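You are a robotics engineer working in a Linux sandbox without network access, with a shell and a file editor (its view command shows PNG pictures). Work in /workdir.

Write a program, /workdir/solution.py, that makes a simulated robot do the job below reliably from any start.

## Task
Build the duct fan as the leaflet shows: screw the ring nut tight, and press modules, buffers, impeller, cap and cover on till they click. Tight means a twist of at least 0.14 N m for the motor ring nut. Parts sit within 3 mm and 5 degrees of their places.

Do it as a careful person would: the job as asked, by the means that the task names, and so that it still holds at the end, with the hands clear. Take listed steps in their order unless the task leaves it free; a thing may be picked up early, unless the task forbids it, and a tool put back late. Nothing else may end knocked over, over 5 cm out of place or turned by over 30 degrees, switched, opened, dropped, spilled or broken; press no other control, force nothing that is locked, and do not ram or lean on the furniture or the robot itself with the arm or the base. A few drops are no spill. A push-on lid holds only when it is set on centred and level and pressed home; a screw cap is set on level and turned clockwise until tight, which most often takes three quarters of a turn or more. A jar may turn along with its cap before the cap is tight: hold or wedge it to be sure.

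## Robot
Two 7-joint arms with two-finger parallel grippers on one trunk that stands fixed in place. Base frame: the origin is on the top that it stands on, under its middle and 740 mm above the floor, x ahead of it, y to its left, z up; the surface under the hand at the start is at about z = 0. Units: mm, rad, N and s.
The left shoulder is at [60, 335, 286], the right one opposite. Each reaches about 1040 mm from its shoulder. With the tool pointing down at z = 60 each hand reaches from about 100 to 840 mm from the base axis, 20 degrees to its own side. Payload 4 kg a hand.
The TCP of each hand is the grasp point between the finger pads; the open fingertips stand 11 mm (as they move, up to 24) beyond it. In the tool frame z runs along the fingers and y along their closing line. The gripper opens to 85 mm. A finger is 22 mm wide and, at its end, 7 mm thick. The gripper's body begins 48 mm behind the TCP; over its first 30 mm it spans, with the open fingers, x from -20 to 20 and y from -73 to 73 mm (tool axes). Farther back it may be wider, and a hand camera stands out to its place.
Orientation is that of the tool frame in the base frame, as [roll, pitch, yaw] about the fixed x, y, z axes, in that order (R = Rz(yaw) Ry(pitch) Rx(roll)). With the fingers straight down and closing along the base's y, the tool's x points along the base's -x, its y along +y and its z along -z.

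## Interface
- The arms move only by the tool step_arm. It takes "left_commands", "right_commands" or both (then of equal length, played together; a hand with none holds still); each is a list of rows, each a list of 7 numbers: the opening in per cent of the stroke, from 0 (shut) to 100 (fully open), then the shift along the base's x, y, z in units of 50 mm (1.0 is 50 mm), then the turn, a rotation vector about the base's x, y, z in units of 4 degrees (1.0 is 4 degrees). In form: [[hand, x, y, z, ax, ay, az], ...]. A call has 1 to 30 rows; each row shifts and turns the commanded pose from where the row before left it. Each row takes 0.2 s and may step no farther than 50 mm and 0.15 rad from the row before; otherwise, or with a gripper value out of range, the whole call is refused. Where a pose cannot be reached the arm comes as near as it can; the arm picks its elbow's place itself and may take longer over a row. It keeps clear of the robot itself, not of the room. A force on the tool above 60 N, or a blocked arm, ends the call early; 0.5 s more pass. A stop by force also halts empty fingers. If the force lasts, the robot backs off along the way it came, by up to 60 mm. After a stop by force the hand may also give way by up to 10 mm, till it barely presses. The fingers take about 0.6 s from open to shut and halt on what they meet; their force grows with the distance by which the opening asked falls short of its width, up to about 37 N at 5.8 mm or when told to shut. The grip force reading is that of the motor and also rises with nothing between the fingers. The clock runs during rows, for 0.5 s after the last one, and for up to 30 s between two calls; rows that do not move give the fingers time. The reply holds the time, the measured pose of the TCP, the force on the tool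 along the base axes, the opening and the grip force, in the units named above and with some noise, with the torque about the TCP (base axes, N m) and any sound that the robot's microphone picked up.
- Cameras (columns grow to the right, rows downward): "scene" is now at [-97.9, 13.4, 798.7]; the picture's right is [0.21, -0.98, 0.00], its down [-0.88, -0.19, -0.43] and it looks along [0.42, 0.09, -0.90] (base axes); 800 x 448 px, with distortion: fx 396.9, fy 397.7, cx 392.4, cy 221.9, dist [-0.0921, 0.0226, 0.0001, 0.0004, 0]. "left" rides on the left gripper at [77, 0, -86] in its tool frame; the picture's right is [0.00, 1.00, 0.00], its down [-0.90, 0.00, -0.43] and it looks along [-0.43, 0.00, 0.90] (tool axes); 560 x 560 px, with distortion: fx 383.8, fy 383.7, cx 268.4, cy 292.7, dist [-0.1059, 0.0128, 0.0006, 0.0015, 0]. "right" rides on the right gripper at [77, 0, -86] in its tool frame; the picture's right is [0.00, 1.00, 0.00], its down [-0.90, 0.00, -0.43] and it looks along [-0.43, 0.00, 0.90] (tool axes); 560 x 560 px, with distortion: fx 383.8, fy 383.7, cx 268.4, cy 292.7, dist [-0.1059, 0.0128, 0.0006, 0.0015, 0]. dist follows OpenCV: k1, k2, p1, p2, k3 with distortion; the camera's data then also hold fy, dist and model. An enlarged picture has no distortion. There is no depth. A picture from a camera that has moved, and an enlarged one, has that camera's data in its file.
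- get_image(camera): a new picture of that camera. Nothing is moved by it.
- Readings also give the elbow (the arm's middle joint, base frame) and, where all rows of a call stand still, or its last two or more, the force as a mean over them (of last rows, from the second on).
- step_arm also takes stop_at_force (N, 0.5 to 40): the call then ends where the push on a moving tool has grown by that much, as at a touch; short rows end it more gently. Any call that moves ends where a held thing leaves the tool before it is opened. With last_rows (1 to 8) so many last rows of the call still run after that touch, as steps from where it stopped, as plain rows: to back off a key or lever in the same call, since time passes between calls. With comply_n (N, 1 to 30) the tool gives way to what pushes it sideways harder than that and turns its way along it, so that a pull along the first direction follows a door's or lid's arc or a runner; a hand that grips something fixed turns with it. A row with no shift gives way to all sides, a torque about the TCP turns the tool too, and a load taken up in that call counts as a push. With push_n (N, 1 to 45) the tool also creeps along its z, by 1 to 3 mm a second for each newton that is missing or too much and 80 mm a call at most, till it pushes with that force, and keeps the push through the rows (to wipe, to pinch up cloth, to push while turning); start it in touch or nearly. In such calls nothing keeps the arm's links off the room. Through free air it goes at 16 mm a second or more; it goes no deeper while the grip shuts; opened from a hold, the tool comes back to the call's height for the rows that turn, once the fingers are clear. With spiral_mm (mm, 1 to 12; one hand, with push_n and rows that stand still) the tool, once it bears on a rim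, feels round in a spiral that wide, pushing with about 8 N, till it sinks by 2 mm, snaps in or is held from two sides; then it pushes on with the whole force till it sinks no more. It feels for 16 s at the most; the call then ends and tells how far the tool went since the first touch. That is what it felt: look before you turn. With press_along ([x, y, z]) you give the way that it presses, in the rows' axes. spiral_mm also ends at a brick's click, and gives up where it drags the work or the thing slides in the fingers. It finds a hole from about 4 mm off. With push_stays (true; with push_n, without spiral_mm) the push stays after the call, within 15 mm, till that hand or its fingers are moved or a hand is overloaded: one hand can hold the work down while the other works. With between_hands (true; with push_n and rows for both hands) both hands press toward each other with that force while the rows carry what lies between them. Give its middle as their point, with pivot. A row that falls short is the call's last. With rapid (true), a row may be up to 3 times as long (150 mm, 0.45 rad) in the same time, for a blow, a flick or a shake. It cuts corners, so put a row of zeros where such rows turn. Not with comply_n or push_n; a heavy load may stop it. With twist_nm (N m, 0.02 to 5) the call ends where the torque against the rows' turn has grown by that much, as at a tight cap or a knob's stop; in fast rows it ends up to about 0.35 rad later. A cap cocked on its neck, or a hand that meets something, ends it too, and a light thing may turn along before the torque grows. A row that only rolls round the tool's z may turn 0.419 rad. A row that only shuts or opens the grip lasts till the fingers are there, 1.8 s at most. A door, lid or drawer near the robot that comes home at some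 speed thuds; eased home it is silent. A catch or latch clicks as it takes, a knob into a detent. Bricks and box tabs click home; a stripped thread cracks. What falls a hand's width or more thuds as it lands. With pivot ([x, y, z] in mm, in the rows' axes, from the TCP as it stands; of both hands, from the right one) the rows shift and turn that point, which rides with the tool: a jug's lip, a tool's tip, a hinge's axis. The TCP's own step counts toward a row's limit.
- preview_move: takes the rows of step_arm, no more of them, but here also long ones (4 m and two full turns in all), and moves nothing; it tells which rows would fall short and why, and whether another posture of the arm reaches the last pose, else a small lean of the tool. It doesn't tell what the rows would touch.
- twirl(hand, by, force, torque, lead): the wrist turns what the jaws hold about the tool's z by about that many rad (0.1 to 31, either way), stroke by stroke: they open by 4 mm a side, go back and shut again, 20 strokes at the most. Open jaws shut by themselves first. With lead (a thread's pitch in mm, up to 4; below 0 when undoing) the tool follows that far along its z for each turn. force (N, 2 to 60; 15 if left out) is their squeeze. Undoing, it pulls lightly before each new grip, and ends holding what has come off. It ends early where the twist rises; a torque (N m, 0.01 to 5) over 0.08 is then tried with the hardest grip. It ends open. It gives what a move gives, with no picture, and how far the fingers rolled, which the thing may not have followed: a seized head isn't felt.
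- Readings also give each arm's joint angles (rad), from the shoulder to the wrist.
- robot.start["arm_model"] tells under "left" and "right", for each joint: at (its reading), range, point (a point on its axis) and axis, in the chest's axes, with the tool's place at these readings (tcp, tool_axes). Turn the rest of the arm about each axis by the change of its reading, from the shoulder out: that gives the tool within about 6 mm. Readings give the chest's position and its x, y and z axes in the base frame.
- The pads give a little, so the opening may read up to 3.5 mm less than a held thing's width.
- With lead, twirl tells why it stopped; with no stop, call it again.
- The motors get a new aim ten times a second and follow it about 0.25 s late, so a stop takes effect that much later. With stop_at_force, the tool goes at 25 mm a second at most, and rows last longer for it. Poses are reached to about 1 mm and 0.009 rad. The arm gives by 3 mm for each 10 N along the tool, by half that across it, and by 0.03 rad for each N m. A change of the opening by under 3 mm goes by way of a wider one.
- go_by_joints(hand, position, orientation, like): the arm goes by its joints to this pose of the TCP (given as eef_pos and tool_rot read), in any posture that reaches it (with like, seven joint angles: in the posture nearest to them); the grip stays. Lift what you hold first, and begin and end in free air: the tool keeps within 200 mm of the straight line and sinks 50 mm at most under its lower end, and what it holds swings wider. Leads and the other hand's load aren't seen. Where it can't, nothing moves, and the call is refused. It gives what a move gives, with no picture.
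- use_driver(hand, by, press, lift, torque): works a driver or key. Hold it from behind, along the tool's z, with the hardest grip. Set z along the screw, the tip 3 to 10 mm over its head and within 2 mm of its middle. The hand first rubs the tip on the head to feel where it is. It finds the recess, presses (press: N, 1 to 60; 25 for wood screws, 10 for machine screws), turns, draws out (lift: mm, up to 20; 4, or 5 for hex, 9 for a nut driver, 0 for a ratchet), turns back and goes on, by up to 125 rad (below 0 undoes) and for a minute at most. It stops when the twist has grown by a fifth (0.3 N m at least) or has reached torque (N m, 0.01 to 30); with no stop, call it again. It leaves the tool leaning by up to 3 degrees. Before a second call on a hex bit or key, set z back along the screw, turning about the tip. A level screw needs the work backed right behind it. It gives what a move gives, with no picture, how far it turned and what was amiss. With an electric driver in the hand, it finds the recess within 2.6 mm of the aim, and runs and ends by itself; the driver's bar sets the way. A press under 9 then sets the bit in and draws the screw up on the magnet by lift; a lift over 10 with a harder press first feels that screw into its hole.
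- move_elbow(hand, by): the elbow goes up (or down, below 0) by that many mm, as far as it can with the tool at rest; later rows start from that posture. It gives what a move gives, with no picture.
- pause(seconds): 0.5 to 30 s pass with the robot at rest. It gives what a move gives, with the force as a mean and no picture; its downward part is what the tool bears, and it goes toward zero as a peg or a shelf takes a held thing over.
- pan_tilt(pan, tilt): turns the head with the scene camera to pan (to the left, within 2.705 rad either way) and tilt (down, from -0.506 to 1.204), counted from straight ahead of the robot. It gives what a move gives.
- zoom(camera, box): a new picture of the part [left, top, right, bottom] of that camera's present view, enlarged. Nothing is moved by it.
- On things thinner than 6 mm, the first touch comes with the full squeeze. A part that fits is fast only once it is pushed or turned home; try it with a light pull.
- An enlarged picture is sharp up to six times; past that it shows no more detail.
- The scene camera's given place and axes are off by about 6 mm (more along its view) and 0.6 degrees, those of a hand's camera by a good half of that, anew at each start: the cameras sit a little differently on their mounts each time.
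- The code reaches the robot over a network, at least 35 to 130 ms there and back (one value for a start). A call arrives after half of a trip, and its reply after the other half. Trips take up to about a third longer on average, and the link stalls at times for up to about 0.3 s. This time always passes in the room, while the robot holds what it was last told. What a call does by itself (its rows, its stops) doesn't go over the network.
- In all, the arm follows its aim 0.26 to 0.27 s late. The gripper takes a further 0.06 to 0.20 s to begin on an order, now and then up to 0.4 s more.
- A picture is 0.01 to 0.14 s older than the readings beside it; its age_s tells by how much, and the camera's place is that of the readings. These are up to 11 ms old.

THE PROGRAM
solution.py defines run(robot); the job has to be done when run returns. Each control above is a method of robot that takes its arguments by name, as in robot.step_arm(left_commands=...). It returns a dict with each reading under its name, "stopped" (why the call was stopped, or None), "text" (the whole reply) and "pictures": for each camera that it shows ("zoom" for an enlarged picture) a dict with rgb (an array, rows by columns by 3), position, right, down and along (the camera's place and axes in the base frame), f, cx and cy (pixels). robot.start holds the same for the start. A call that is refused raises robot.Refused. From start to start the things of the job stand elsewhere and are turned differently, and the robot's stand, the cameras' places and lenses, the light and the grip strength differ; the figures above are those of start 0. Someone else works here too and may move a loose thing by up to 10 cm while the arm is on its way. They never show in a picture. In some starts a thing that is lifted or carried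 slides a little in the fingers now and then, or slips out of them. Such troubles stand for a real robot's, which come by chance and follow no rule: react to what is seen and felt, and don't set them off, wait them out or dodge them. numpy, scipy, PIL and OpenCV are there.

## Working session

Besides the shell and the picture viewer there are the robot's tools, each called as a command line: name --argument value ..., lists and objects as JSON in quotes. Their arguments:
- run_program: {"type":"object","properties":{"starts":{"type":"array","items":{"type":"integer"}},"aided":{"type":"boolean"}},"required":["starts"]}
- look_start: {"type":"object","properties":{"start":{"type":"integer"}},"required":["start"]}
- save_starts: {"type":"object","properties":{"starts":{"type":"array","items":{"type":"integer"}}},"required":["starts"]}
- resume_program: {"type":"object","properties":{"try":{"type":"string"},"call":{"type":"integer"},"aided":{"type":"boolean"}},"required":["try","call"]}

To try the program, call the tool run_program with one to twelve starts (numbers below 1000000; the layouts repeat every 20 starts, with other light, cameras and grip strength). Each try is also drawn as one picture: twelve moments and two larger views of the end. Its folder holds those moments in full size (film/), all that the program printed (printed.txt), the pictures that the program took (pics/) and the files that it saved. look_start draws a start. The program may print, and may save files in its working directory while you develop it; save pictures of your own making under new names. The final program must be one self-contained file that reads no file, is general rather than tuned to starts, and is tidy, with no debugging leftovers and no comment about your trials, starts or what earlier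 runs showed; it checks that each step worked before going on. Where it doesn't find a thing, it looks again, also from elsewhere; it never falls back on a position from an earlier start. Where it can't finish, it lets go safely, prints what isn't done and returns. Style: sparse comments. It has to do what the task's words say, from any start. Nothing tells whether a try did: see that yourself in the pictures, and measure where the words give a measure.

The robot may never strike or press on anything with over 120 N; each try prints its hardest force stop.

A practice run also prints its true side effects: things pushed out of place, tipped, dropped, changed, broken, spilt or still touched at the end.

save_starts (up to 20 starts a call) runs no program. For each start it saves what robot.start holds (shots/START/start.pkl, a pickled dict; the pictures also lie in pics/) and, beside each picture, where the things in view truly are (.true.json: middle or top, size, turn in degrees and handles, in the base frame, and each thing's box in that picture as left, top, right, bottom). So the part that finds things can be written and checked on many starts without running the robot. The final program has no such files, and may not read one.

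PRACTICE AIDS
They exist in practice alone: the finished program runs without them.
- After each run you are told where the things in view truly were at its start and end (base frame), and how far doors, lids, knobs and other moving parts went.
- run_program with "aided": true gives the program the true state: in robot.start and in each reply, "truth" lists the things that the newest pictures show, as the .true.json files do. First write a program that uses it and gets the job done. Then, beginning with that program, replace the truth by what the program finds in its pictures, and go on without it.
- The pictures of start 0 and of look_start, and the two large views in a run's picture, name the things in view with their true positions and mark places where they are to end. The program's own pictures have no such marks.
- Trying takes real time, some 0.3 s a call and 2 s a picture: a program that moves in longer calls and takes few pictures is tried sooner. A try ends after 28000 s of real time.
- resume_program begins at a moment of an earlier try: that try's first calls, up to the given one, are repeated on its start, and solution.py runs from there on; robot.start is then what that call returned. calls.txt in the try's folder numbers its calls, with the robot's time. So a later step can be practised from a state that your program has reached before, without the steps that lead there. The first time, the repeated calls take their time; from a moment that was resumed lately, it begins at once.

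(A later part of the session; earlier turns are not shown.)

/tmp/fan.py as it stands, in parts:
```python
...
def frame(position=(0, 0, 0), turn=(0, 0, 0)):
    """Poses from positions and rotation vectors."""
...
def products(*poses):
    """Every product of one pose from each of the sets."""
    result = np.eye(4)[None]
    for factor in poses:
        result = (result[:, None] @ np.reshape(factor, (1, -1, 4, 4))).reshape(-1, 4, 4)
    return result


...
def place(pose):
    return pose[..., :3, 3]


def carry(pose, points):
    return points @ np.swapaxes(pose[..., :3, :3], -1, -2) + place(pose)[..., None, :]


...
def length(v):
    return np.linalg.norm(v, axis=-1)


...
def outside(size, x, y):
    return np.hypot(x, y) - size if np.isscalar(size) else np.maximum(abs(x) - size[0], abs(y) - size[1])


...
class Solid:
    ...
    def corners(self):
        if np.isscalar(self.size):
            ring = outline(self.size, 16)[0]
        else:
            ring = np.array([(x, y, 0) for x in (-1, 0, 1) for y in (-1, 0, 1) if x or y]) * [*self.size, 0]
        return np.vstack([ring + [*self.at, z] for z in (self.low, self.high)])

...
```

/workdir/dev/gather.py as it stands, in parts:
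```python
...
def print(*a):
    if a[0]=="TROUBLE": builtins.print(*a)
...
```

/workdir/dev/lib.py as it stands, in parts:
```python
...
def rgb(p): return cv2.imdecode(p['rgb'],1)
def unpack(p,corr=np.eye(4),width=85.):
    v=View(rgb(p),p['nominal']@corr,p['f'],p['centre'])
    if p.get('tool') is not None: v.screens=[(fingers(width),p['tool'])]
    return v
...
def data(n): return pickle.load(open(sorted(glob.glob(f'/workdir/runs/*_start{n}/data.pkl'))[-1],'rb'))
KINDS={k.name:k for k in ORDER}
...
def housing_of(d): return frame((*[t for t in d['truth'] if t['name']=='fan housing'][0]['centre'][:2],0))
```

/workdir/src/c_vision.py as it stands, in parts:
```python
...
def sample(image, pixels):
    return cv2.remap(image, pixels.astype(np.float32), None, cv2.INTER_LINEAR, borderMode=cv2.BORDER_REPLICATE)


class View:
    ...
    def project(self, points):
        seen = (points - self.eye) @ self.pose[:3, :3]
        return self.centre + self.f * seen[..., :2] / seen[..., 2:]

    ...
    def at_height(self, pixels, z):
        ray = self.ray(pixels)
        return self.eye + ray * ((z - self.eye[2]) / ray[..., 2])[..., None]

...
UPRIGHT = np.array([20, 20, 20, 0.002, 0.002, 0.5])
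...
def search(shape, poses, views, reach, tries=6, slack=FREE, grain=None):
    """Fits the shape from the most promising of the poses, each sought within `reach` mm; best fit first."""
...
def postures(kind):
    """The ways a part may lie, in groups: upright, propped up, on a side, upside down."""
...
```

View /workdir/pics/m3.png

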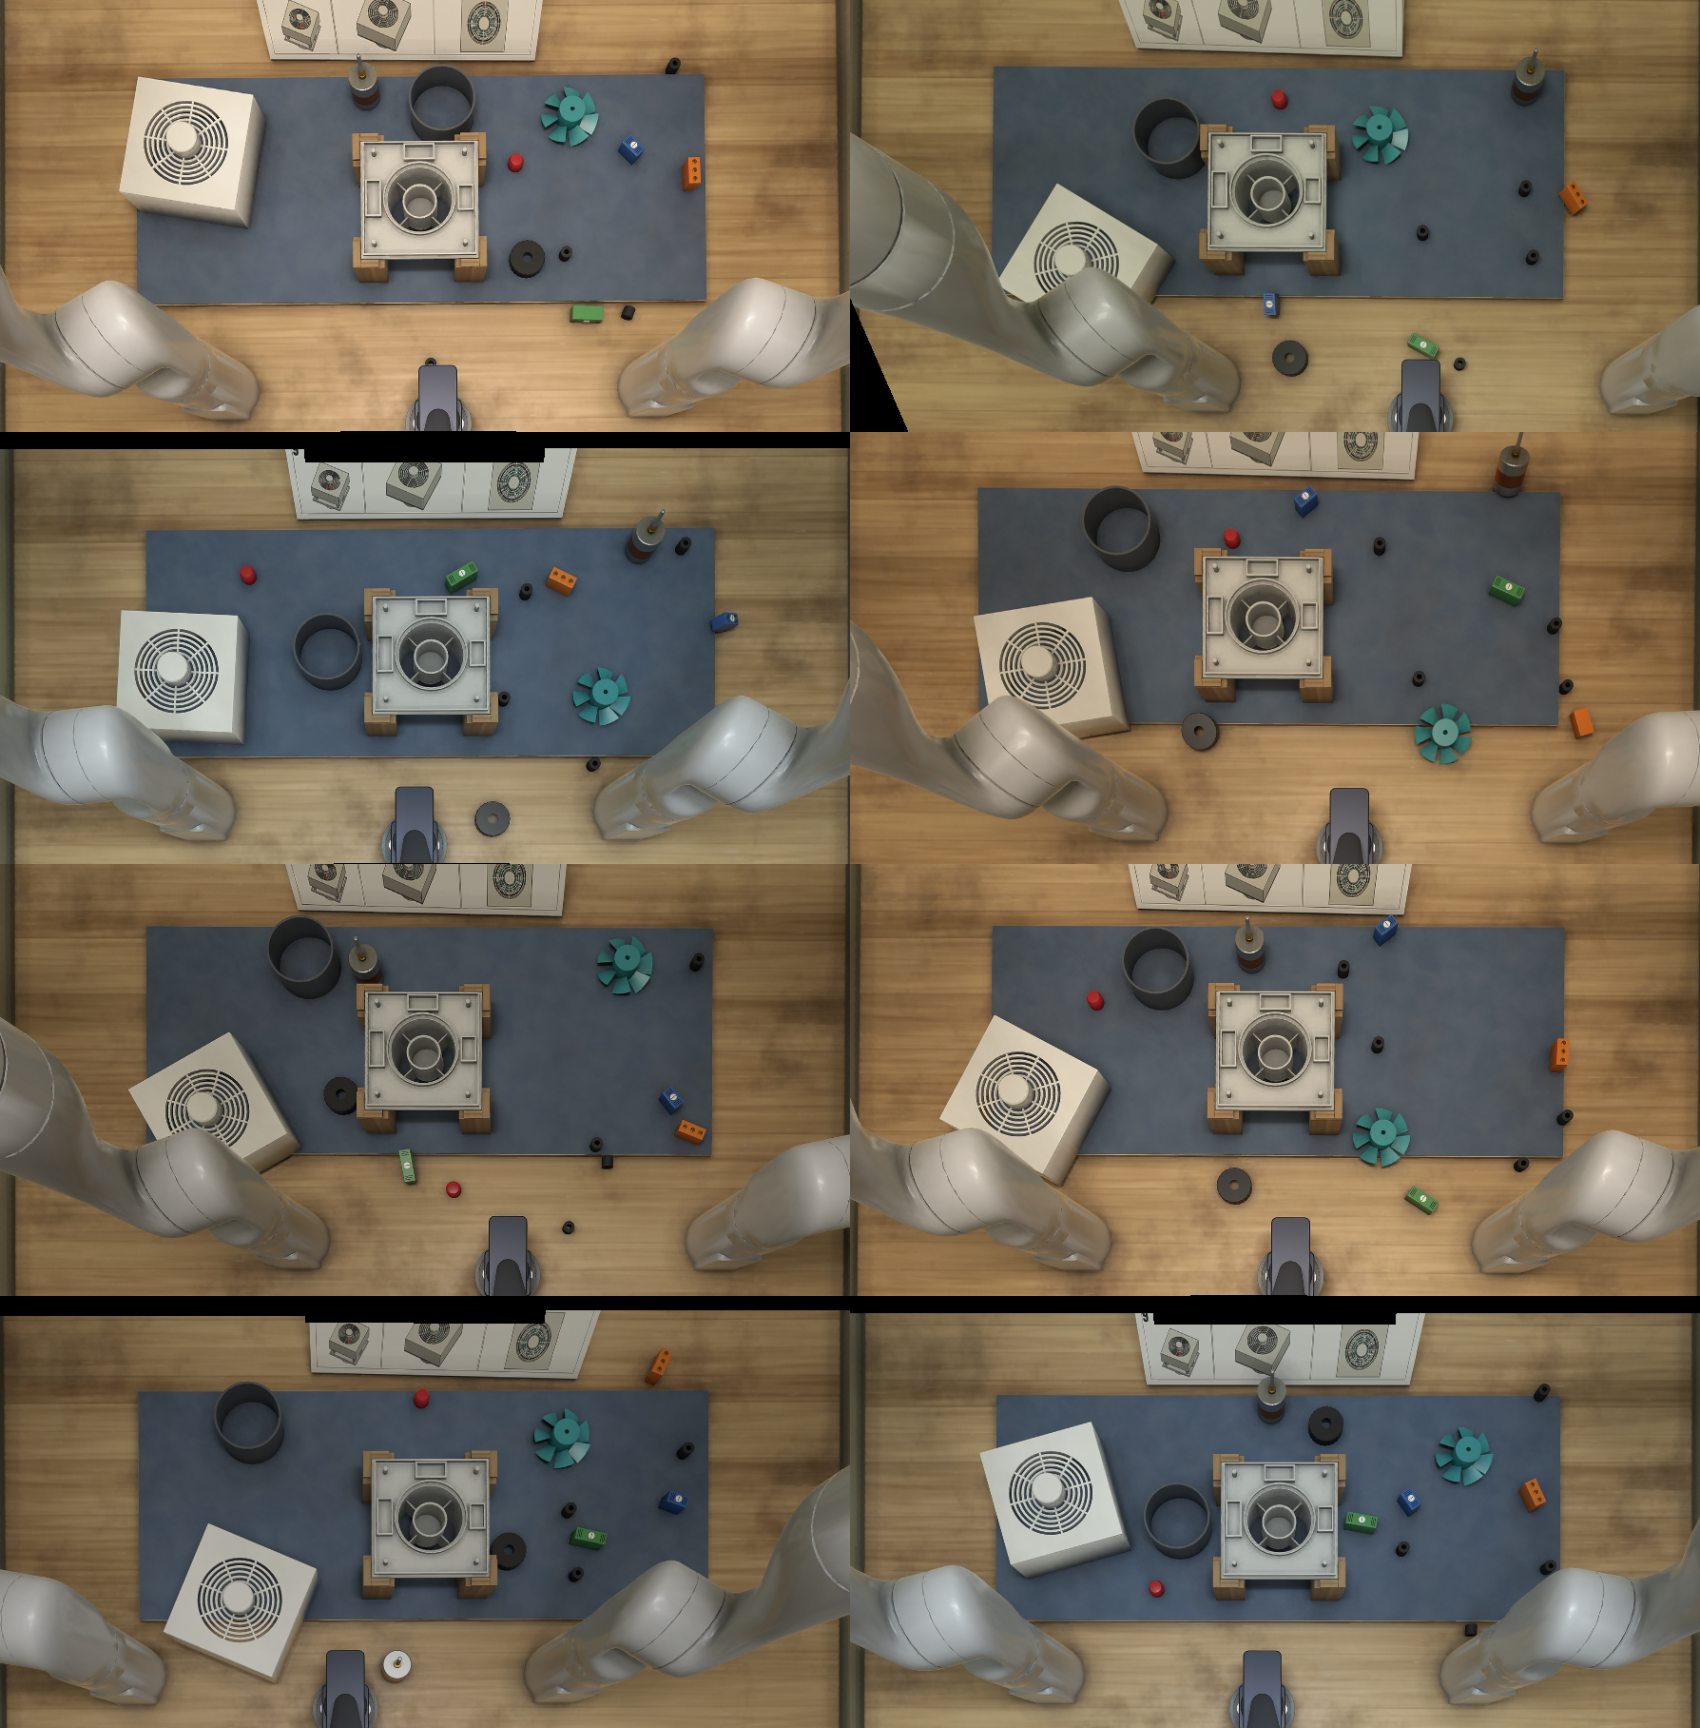

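```bash
cd /workdir && export OMP_NUM_THREADS=1; ulimit -v 2500000; cat > /tmp/t.py <<'E'
import sys; sys.path.insert(0,'/workdir/dev')
from lib import *
R={}
def lab(l): return np.stack([l[...,0]-l[...,1],l[...,2]-l[...,1],l.mean(-1)],-1)
for n in (20,21,22,23,24,25,26,27,28,29,31,34,35,36,38,39):
    d=data(n); H=housing_of(d); vs=[unpack(p) for p in d['survey']]; rows=[]
    for v in vs:
        px=np.stack(np.meshgrid(np.arange(0,v.rgb.shape[1],4.),np.arange(0,v.rgb.shape[0],4.)),-1); P=v.at_height(px,5)-place(H); L=lab(sample(v.log,px))
        b=outside((180,450),P[...,0]-50,P[...,1]); ok=(abs(P[...,1])<620)&(P[...,0]<240)&(np.maximum(abs(P[...,0]),abs(P[...,1]))>130)
        rows.append([np.median(L[m],0) if m.sum()>300 else np.full(3,np.nan) for m in((b<-15)&ok,(b>15)&ok&(P[...,0]>-130))])
    rows=np.array(rows); B,W=np.nanmedian(rows,0); 
    if n in(20,25,28): print(n,'board by tile',rows[:,0,2],'wood',rows[:,1,2])
    R.setdefault('board',[]).append(B); R.setdefault('wood-board',[]).append(W-B)
    for name,pose,h,ps in d['parts']:
        k=KINDS[name]; m=carry(pose,k.shape.middle)[0]
        v=min(vs,key=lambda v:length((v.project(m)-np.array(v.rgb.shape[1::-1])/2)/v.rgb.shape[1::-1]))
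        f=search(k.shape,products(frame(place(pose)),postures(k)[0]),[v],20,2,UPRIGHT*[1,1,.1,1,1,1],max(1.,k.shape.radius/22))[0]
        mk=np.zeros(v.rgb.shape[:2],np.uint8)
        for s in k.shape.solids: cv2.fillConvexPoly(mk,cv2.convexHull(v.project(carry(f.pose,s.corners())).round().astype(np.int32)),1)
        mk=cv2.erode(mk,np.ones((3,3)))
        R.setdefault(name,[]).append(np.median(lab(v.log[mk>0]),0)-B); R.setdefault(name+' sup',[]).append([f.support,*(place(f.pose)-place(pose))[:2]])
for k,v in R.items(): print(k.ljust(20),'min',np.min(v,0),'med',np.median(v,0),'max',np.max(v,0))
E
timeout 400 python3 /tmp/t.py
```

```text
20 board by tile [4.68 4.71 5.05 4.67 4.68 4.65] wood [4.91  nan 4.85 4.82  nan 4.84]
25 board by tile [4.58 4.61 4.65 4.57 4.6  4.57] wood [4.83  nan 5.02 4.72  nan 4.77]
28 board by tile [4.46 4.47 4.84 4.46 4.46 4.37] wood [4.68  nan 4.58 4.59  nan 4.61]
board                min [-0.15  0.03  4.44] med [-0.1   0.09  4.59] max [-0.04  0.14  4.81]
wood-board           min [ 0.24 -0.45  0.14] med [ 0.29 -0.43  0.16] max [ 0.3  -0.35  0.21]
rubber buffer        min [ 0.09 -0.34 -1.19] med [ 0.11 -0.14 -0.9 ] max [ 0.26 -0.11  0.1 ]
rubber buffer sup    min [  0.3  -10.84  -7.94] med [ 0.73  3.19 -3.24] max [0.83 8.15 5.36]
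air guide ring       min [ 0.01 -0.05 -0.58] med [ 0.04 -0.04 -0.43] max [ 0.05  0.   -0.18]
air guide ring sup   min [  0.51  -8.28 -10.41] med [ 0.75  4.75 -3.72] max [0.82 9.95 7.83]
humidity module      min [-0.29  0.1  -0.59] med [-0.24  0.28 -0.28] max [-0.02  0.31  0.34]
humidity module sup  min [ 0.22 -5.94 -9.45] med [ 0.72  3.28 -2.42] max [0.8  8.05 6.27]
ring nut             min [ 0.11 -0.18 -0.79] med [ 0.12 -0.14 -0.55] max [ 0.14 -0.12 -0.04]
ring nut sup         min [ 0.34 -9.09 -8.51] med [ 0.57  2.24 -2.45] max [ 0.62  7.78 11.86]
timer module         min [-0.39 -0.58 -0.31] med [-0.34 -0.51 -0.01] max [-0.11 -0.34  0.4 ]
timer module sup     min [  0.23  -9.84 -12.43] med [ 0.71  2.84 -3.02] max [0.79 7.15 4.86]
cover                min [ 0.11 -0.18  0.56] med [ 0.12 -0.17  0.67] max [ 0.13 -0.15  0.8 ]
cover sup            min [  0.32 -12.93  -8.24] med [ 0.63  3.46 -3.09] max [ 0.81 10.66  9.12]
shaft cap            min [ 0.12 -0.16 -0.49] med [ 1.19 -0.09 -0.37] max [ 1.23 -0.08  0.47]
shaft cap sup        min [  0.25 -10.17  -8.97] med [ 0.56  3.91 -3.15] max [0.68 8.84 8.27]
impeller             min [-0.52 -0.12 -0.05] med [-0.5 -0.1 -0. ] max [-0.43 -0.09  0.02]
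impeller sup         min [ 0.32 -6.93 -8.91] med [ 0.68  4.08 -2.39] max [0.77 6.8  6.46]
terminal block       min [ 0.63 -0.91 -0.41] med [ 0.65 -0.76 -0.25] max [ 0.68 -0.74  0.19]
terminal block sup   min [  0.21  -5.03 -11.55] med [ 0.68  1.67 -2.22] max [0.77 6.13 3.75]
motor                min [ 0.11 -0.27 -0.38] med [ 0.13 -0.21 -0.25] max [ 0.18 -0.09  0.85]
motor sup            min [  0.15  -8.43 -10.37] med [ 0.56  2.87 -3.48] max [ 0.62 10.21  8.51]
```

```bash
cd /workdir && cat dev/e3.py dev/e4.py dev/e5.py | cut -c1-220; grep -n "twirl" runs/00[5-9]_start16/calls.txt | head -5; grep -h -i -A3 "heard" runs/015_start16/printed.txt | head -20
```

```text
def run(robot):
    b=Bot(robot)
    h='right'
    b.go('left',[380,330,380])
    def g(p,R=DOWN):
        r=b.call('go_by_joints',hand=h,position=list(map(float,p)),orientation=Rot.from_matrix(R).as_euler('xyz').tolist()); return r
    def show(tag,cmd):
        p,R=b.pose(h); print(tag,b.last['time_s'],'err',p-cmd,logm(R@DOWN.T)*1000)
    cmd=np.array([330.,-100,200]); g(cmd); show('gbj',cmd)
    for d in ([0.3,0,0],[0.3,0,0],[0.3,0,0],[0,0.3,0],[0,0.3,0],[0,0.3,0],[0,-1,0],[0,-1,0],[-1,0,0],[-1,0,0],[0,0,-1],[0,0,-1],[0,0,-10],[0,0,-10],[0,0,20]):
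        b.play(h,b.rows(h,d,[0,0,0])); cmd+=d; show(str(d),cmd)
    for d in ([0,100,0],[0,0,-50],[100,-100,50],[-100,0,0],[0,100,0],[0,0,-50],[0,0,50]):
        n=8; s=np.linspace(0,1,n+1); s=np.diff(1-(1-s)**3 if 0 else s**3*(10-15*s+6*s*s))
        b.play(h,[[100,*(np.array(d)*k/50).tolist(),0,0,0] for k in s]); cmd+=d; show('smooth'+str(d),cmd)
        b.call('pause',seconds=1); show('  pause',cmd)
    for p in ([330,25,200],[400,-200,100],[330,25,150]):
        cmd=np.array(p,float); g(cmd); show('gbj',cmd)
    H=np.array([325,25,68.])
    for yaw,el,d in((0,0.0,240),(0,0.7,240),(1.3,0.05,240),(1.3,0.7,240),(-1.3,0.6,240),(2.6,0.4,240)):
        p,R=view_pose(H,d,yaw,el)
        try: r=g(p,R)
        except robot.Refused as e: print('refused',e); continue
        print(r['right_joint angles'],r['right_elbow'],r['stopped'])
        b.zoom_at(h,H,110)
        for dx,dy in((45,45),(-45,45),(45,-45),(-45,-45)):
            b.zoom_at(h,H+[dx,dy,0],55)
def run(robot):
    b=Bot(robot); L=[]
    T={t['name']:np.array(t['centre']) for t in b.truth}
    h='right'
    K={h:Kin(robot.start['arm_model'][h],np.array(robot.start['chest position'])) for h in('left','right')}
    b.go('left',[380,330,380])
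    def g(p,R=DOWN):
        sg=1 if h=='left' else -1
        az=np.arctan2(p[1]-sg*335,p[0]-60)
        yaw=np.arctan2(-R[1,0],-R[0,0])
        q=K[h].ik([-sg*az,0.4,0,1.8,0,0.9,0],np.array(p,float),rz(0)@R,it=0)
        best=None
        for q7 in np.arange(-3,3.1,1):
            q[6]=q7; qq=K[h].ik(q,np.array(p,float),R,it=30)
            qq[6]=(qq[6]+np.pi)%(2*np.pi)-np.pi
            sc=abs(qq[2])+abs(qq[4])*.2
            if best is None or sc<best[0]: best=sc,qq
        try: r=b.call('go_by_joints',hand=h,position=list(map(float,p)),orientation=Rot.from_matrix(R).as_euler('xyz').tolist(),like=best[1].tolist())
        except robot.Refused as e: print('refused',e); return None
        print(r[h+'_joint angles'],r[h+'_elbow'],r['stopped'])
        return r
    def shot(tag,X,half):
        r=b.zoom_at(h,X,half); L.append((tag,h,r['pictures']['zoom'],b.pose(h)))
    H=np.array([325,25,68.])
    for yaw,el,d,off in((0,0.2,200,[0,0,0]),(0,0.2,380,[0,0,0]),(0,0.2,300,[0,-100,0]),(0,0.2,300,[-70,30,0]),(1.3,0.7,320,[0,0,0])):
        p,R=view_pose(H+off,d,yaw,el)
        if g(p,R): shot('housing',H,115)
    for n,half in(('fan motor',55),('motor ring nut',40),('timer module',36),('humidity module',32),('terminal block',32),('rubber buffer',25),('fan impeller',55)):
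        for yaw,el,d in ((0,0.3,230),(0.9,0.8,270),(-0.7,0.55,240)):
            if n=='rubber buffer': T[n]=np.array([374,-365,17.])
            p,R=view_pose(T[n],d,yaw,el)
            if g(p,R): shot(n,T[n],half)
    g([380,-300,300])
    h='left'
    for yaw,el,d,off in((0,0.2,200,[0,0,0]),(0,0.2,380,[0,0,0]),(-1.3,0.7,260,[0,0,0]),(-2.6,0.3,280,[0,0,0]),(1,0.6,250,[0,0,0])):
        p,R=view_pose(H+off,d,yaw,el)
        if g(p,R): shot('housing',H,115)
    for n,half in(('shaft cap',25),('air guide ring',65),('fan grille cover',125)):
        for yaw,el,d in ((0,0.3,290),(-0.9,0.6,290),(0.7,0.55,290)):
            p,R=view_pose(T[n],d,yaw,el)
            if g(p,R): shot(n,T[n],half)
    pickle.dump(L,open('shots.pkl','wb'))
def run(robot):
    b=B2(robot); h='right'
    b.smooth('left',[400,330,330])
    H=np.array([324.83,25.56])
    b.pick(h,[505.96,-46.47],9+51,6,yaw=0.6)
    b.smooth(h,[*H,190]); b.fine(h,np.array([*H,64+75+3]),rz(0.6)@DOWN); b.show('hover',h)
    b.call('zoom',camera=h,box=[130,180,410,460])
    b.down(h,55,6,2); b.tell('motor')
    b.call('zoom',camera=h,box=[130,180,410,460])
    b.grip(h,25,1); b.show('open',h); b.smooth(h,[*H,190]); b.tell('motor')
    b.pick(h,[489.88,-339.37],9+4,55,yaw=0.6)
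    b.smooth(h,[*H,190]); b.fine(h,np.array([*H,64+4+tip(55)+3]),rz(0.6)@DOWN); b.show('hover',h)
    b.call('zoom',camera=h,box=[80,160,460,540])
    b.down(h,15,5,1); b.tell('nut')
    b.call('zoom',camera=h,box=[80,160,460,540])
runs/009_start16/calls.txt:40:40 62.3 s twirl
runs/009_start16/calls.txt:42:42 71.3 s twirl
runs/009_start16/calls.txt:44:44 95.5 s twirl
runs/009_start16/calls.txt:46:46 119.8 s twirl
runs/009_start16/calls.txt:48:48 144.5 s twirl
```

```bash
cd /workdir && cat dev/e6.py dev/e6b.py dev/e7.py dev/e8.py | cut -c1-200; grep -l "twist" runs/0*_start16/printed.txt; cut -c1-260 runs/010_start16/printed.txt | head -40
```

```text
def run(robot):
    b=B2(robot); h='right'
    p=b.pose(h)[0]
    b.grip(h,78,1); b.smooth(h,p+[0,0,90])
    R=rz(0.9)@DOWN
    r=b.call('go_by_joints',hand=h,position=[324.4,25.2,176],orientation=Rot.from_matrix(R).as_euler('xyz').tolist(),like=[0.93,0.45,0,1.7,0,0.95,3.0]); print(r['right_joint angles'])
    R=rz(0.3)@DOWN
    b.smooth(h,[324.4,25.2,176],R); b.fine(h,np.array([324.4,25.2,86.3]),R)
    b.grip(h,0,1); b.show('grip',h)
    for i in range(30):
        r=b.play(h,[[0,0,0,0,0,0,-np.degrees(0.05)/4]]*1+[[0]*7]*3); b.show('more',h)
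        if i%5==4: b.tell('nut')
    print(r['text'])
def run(robot):
    b=B2(robot); h='right'
    b.show('start',h); print(b.last['right_joint angles'])
    for i in range(6):
        r=b.call('twirl',hand=h,by=3.0,force=20,torque=0.25,lead=3); b.show('twirl',h); print(r['right_joint angles']); b.tell('nut')
    b.call('zoom',camera=h,box=[80,160,460,540])
def press(b,h,name,forces=(8,15,25,35)):
    for f in forces:
        r=b.play(h,[[b.g[h],0,0,0,0,0,0]]*10,push_n=f); b.show('push %d'%f,h); b.tell(name)
        if 'click' in r['text']: break
def put(b,h,name,xy,zfoot,ztip,w,yaw,depth):
    R=rz(yaw)@DOWN; z=zfoot+ztip+tip(w)
    b.jump(h,[*xy,180],R); b.smooth(h,[*xy,z+8],R); b.fine(h,np.array([*xy,z+3]),R); b.show('hover',h)
    b.call('zoom',camera=h,box=[130,200,410,480])
    b.down(h,depth+6,4,1.5); b.tell(name)
    press(b,h,name)
    b.grip(h,min(100,(w+10)/0.85),1); b.show('open',h); b.smooth(h,[*xy,180],R); b.tell(name)
def run(robot):
    b=B3(robot); h='right'
    p=b.pose(h)[0]
    b.grip(h,78,1); b.smooth(h,p+[0,0,90]); b.tell('housing')
    H=np.array([324.8,25.5])
    b.pick(h,[327.9,-168.4],9+10,18,yaw=np.radians(125-90+180))
    put(b,h,'timer',H+[0,67],74.3,10,18,np.pi,6)
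    b.pick(h,[481.9,-420.4],9+10,18,yaw=np.radians(84))
    put(b,h,'terminal',H+[67,0],74.3,10,18,-np.pi/2,6)
    b.pick(h,[374.0,-364.44],9+6,18,yaw=np.pi/2)
    put(b,h,'buffer',H+[-66,-66],79,6,18,-np.pi*3/4,11)
    b.pick(h,[464.8,-197.4],9+15,40,yaw=-np.pi/2)
    put(b,h,'impeller',H,112,15,40,-np.pi/2,33)
def press(b,h,name,forces=(8,15,25,35)):
    for f in forces:
        r=b.play(h,[[b.g[h],0,0,0,0,0,0]]*10,push_n=f); b.show('push %d'%f,h); b.tell(name)
        if 'snap' in r['text'] or 'click' in r['text']: break
def put(b,h,name,xy,zfoot,ztip,w,yaw,depth,forces=(8,15,25,35),gap=10):
    R=rz(yaw)@DOWN; z=zfoot+ztip+tip(w)
    b.jump(h,[*xy,220],R); b.smooth(h,[*xy,z+8],R); b.fine(h,np.array([*xy,z+3]),R); b.show('hover',h); b.tell(name)
    b.call('zoom',camera=h,box=[0,0,560,560])
    b.down(h,depth+6,4,1.5); b.tell(name)
    press(b,h,name,forces)
    b.call('zoom',camera=h,box=[0,0,560,560])
    b.grip(h,min(100,(w+gap)/0.85),1); b.show('open',h); b.smooth(h,[*xy,220],R); b.tell(name)
def run(robot):
    b=B3(robot); h='left'
    b.jump('right',[400,-300,300],DOWN); b.tell('housing')
    H=np.array([324.63,24.8])
    b.pick(h,[303.06,186.06],9+5,24,yaw=0); b.tell('cap')
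    put(b,h,'cap',H,112,5,24,0,10)
    b.pick(h,[504.85,278.17+48.75],9+38-10,3.5,yaw=0,gap=16); b.tell('ring')
    b.call('zoom',camera=h,box=[0,0,560,560])
    put(b,h,'guide ring',H+[0,48.75],74,28,3.5,0,6,forces=(4,8))
    b.grip(h,70,1); b.jump(h,[326.4,433.7,220],rz(np.radians(-15))@DOWN);b.call('zoom',camera=h,box=[0,0,560,560])
    b.pick(h,[326.4,433.7],9+60,44,yaw=np.radians(-15),gap=16); b.tell('cover')
    b.smooth(h,[326.4,433.7,240])
    put(b,h,'cover',H,80,60,44,0,18)
start 169.2 [324.   24.3  87.4] [-3.13  0.01 -1.72] F [0.8, 0.3, -0.6] T [-0.03, 0.02, 0.0] open 68.6 0.0 ['1.37 times; it has an f, cx and cy of its own']
grip 172.5 [324.4  25.1  87.1] [ 3.14  0.   -1.64] F [0.0, -0.18, -0.07] T [-0.05, -0.03, 0.0] open 54.4 19.3 []
turn 174.5 [324.5  25.   87. ] [ 3.14  0.   -2.04] F [0.57, -0.08, -0.08] T [-0.02, -0.01, 0.01] open 54.4 20.1 []
[1.382, 0.675, 0.691, 1.848, -0.576, 0.829, -2.433]
turn 176.5 [324.6  25.   86.9] [ 3.14  0.   -2.44] F [0.17, -0.52, 0.02] T [0.0, 0.0, -0.06] open 54.4 19.3 []
[1.443, 0.705, 0.794, 1.852, -0.658, 0.867, -2.756]
turn 178.4 [324.8  25.8  86.9] [ 3.14  0.   -2.83] F [0.31, -0.86, 0.14] T [-0.01, -0.07, 0.03] open 54.4 19.6 []
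[1.573, 0.81, 1.04, 1.855, -0.845, 0.995, -2.991]
turn 180.6 [324.4  25.3  86.8] [3.14 0.   3.05] F [-0.07, -0.52, 0.37] T [-0.02, -0.07, 0.0] open 54.4 20.3 []
[1.714, 1.328, 1.719, 1.862, -1.299, 1.637, -3.056]
turn 182.0 [324.4  25.6  86.8] [3.14 0.   2.99] F [0.2, 1.2, 0.5] T [-0.05, -0.02, 0.0] open 54.4 20.2 ['right hand out of reach, approached as far as the arm can: row 2 (row 2: joint 6, 7 at its end (1 is at the shoulder); short by 0.0 mm and 0.087 rad)']
[1.632, 1.627, 2.054, 1.861, -1.485, 2.047, -3.061]
turn 182.8 [324.4  25.6  86.8] [3.14 0.   2.99] F [-1.0, 1.4, 0.6] T [-0.01, 0.02, 0.0] open 54.4 19.7 ['right hand out of reach, approached as far as the arm can: row 1 (row 1: joint 6, 7 at its end (1 is at the shoulder); short by 0.0 mm and 0.105 rad)']
[1.634, 1.625, 2.054, 1.861, -1.484, 2.046, -3.061]
   truth motor ring nut [324.0, 26.0, 72.0] -1.0 0 [65.0, 78.0]
grip 190.5 [324.2  25.   86.5] [ 3.14 -0.   -1.64] F [-0.07, 0.0, 0.04] T [-0.05, -0.02, 0.0] open 54.7 19.8 []
turn 192.5 [324.   25.1  86.4] [ 3.14 -0.   -2.04] F [-0.13, 0.06, 0.28] T [-0.04, 0.01, 0.0] open 54.7 20.2 []
[1.71, 1.34, 1.73, 1.855, -1.302, 1.658, -1.866]
STOP stopped in row 5 (right hand): the torque grew by the amount asked; the commanded pose is now the measured one
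turn 194.0 [324.5  24.7  86.3] [ 3.14 -0.   -2.37] F [0.7, -0.7, -0.8] T [0.07, 0.09, -0.19] open 54.7 19.8 ['stopped in row 5 (right hand): the torque grew by the amount asked; the commanded pose is now the measured one']
[1.705, 1.358, 1.751, 1.857, -1.314, 1.682, -2.185]
   truth motor ring nut [325.0, 25.0, 72.0] -43.0 0 [65.0, 78.0]
more 195.4 [324.5  25.5  86.3] [ 3.14 -0.   -2.38] F [0.31, -1.18, 0.37] T [0.03, 0.1, -0.1] open 54.7 19.0 []
more 196.8 [324.5  25.3  86.3] [ 3.14 -0.   -2.38] F [-0.03, -1.09, 0.2] T [0.06, 0.13, 0.04] open 54.7 19.5 []
more 198.2 [324.5  25.1  86.3] [ 3.14 -0.01 -2.39] F [-0.14, -0.93, 0.4] T [-0.09, -0.05, 0.18] open 54.7 19.8 []
more 199.6 [324.2  25.   86.3] [ 3.14 -0.01 -2.4 ] F [0.18, -1.03, 0.49] T [-0.01, 0.01, 0.17] open 54.7 19.6 []
more 201.0 [324.3  25.1  86.3] [ 3.14 -0.01 -2.41] F [-0.11, -2.85, 0.32] T [-0.12, -0.16, 0.19] open 54.7 19.9 []
more 202.3 [324.2  25.1  86.3] [ 3.14 -0.01 -2.42] F [2.32, -0.79, 0.2] T [-0.01, -0.05, 0.17] open 54.7 19.8 []
   truth motor ring nut [325.0, 25.0, 72.0] -45.0 0 [65.0, 78.0]
```

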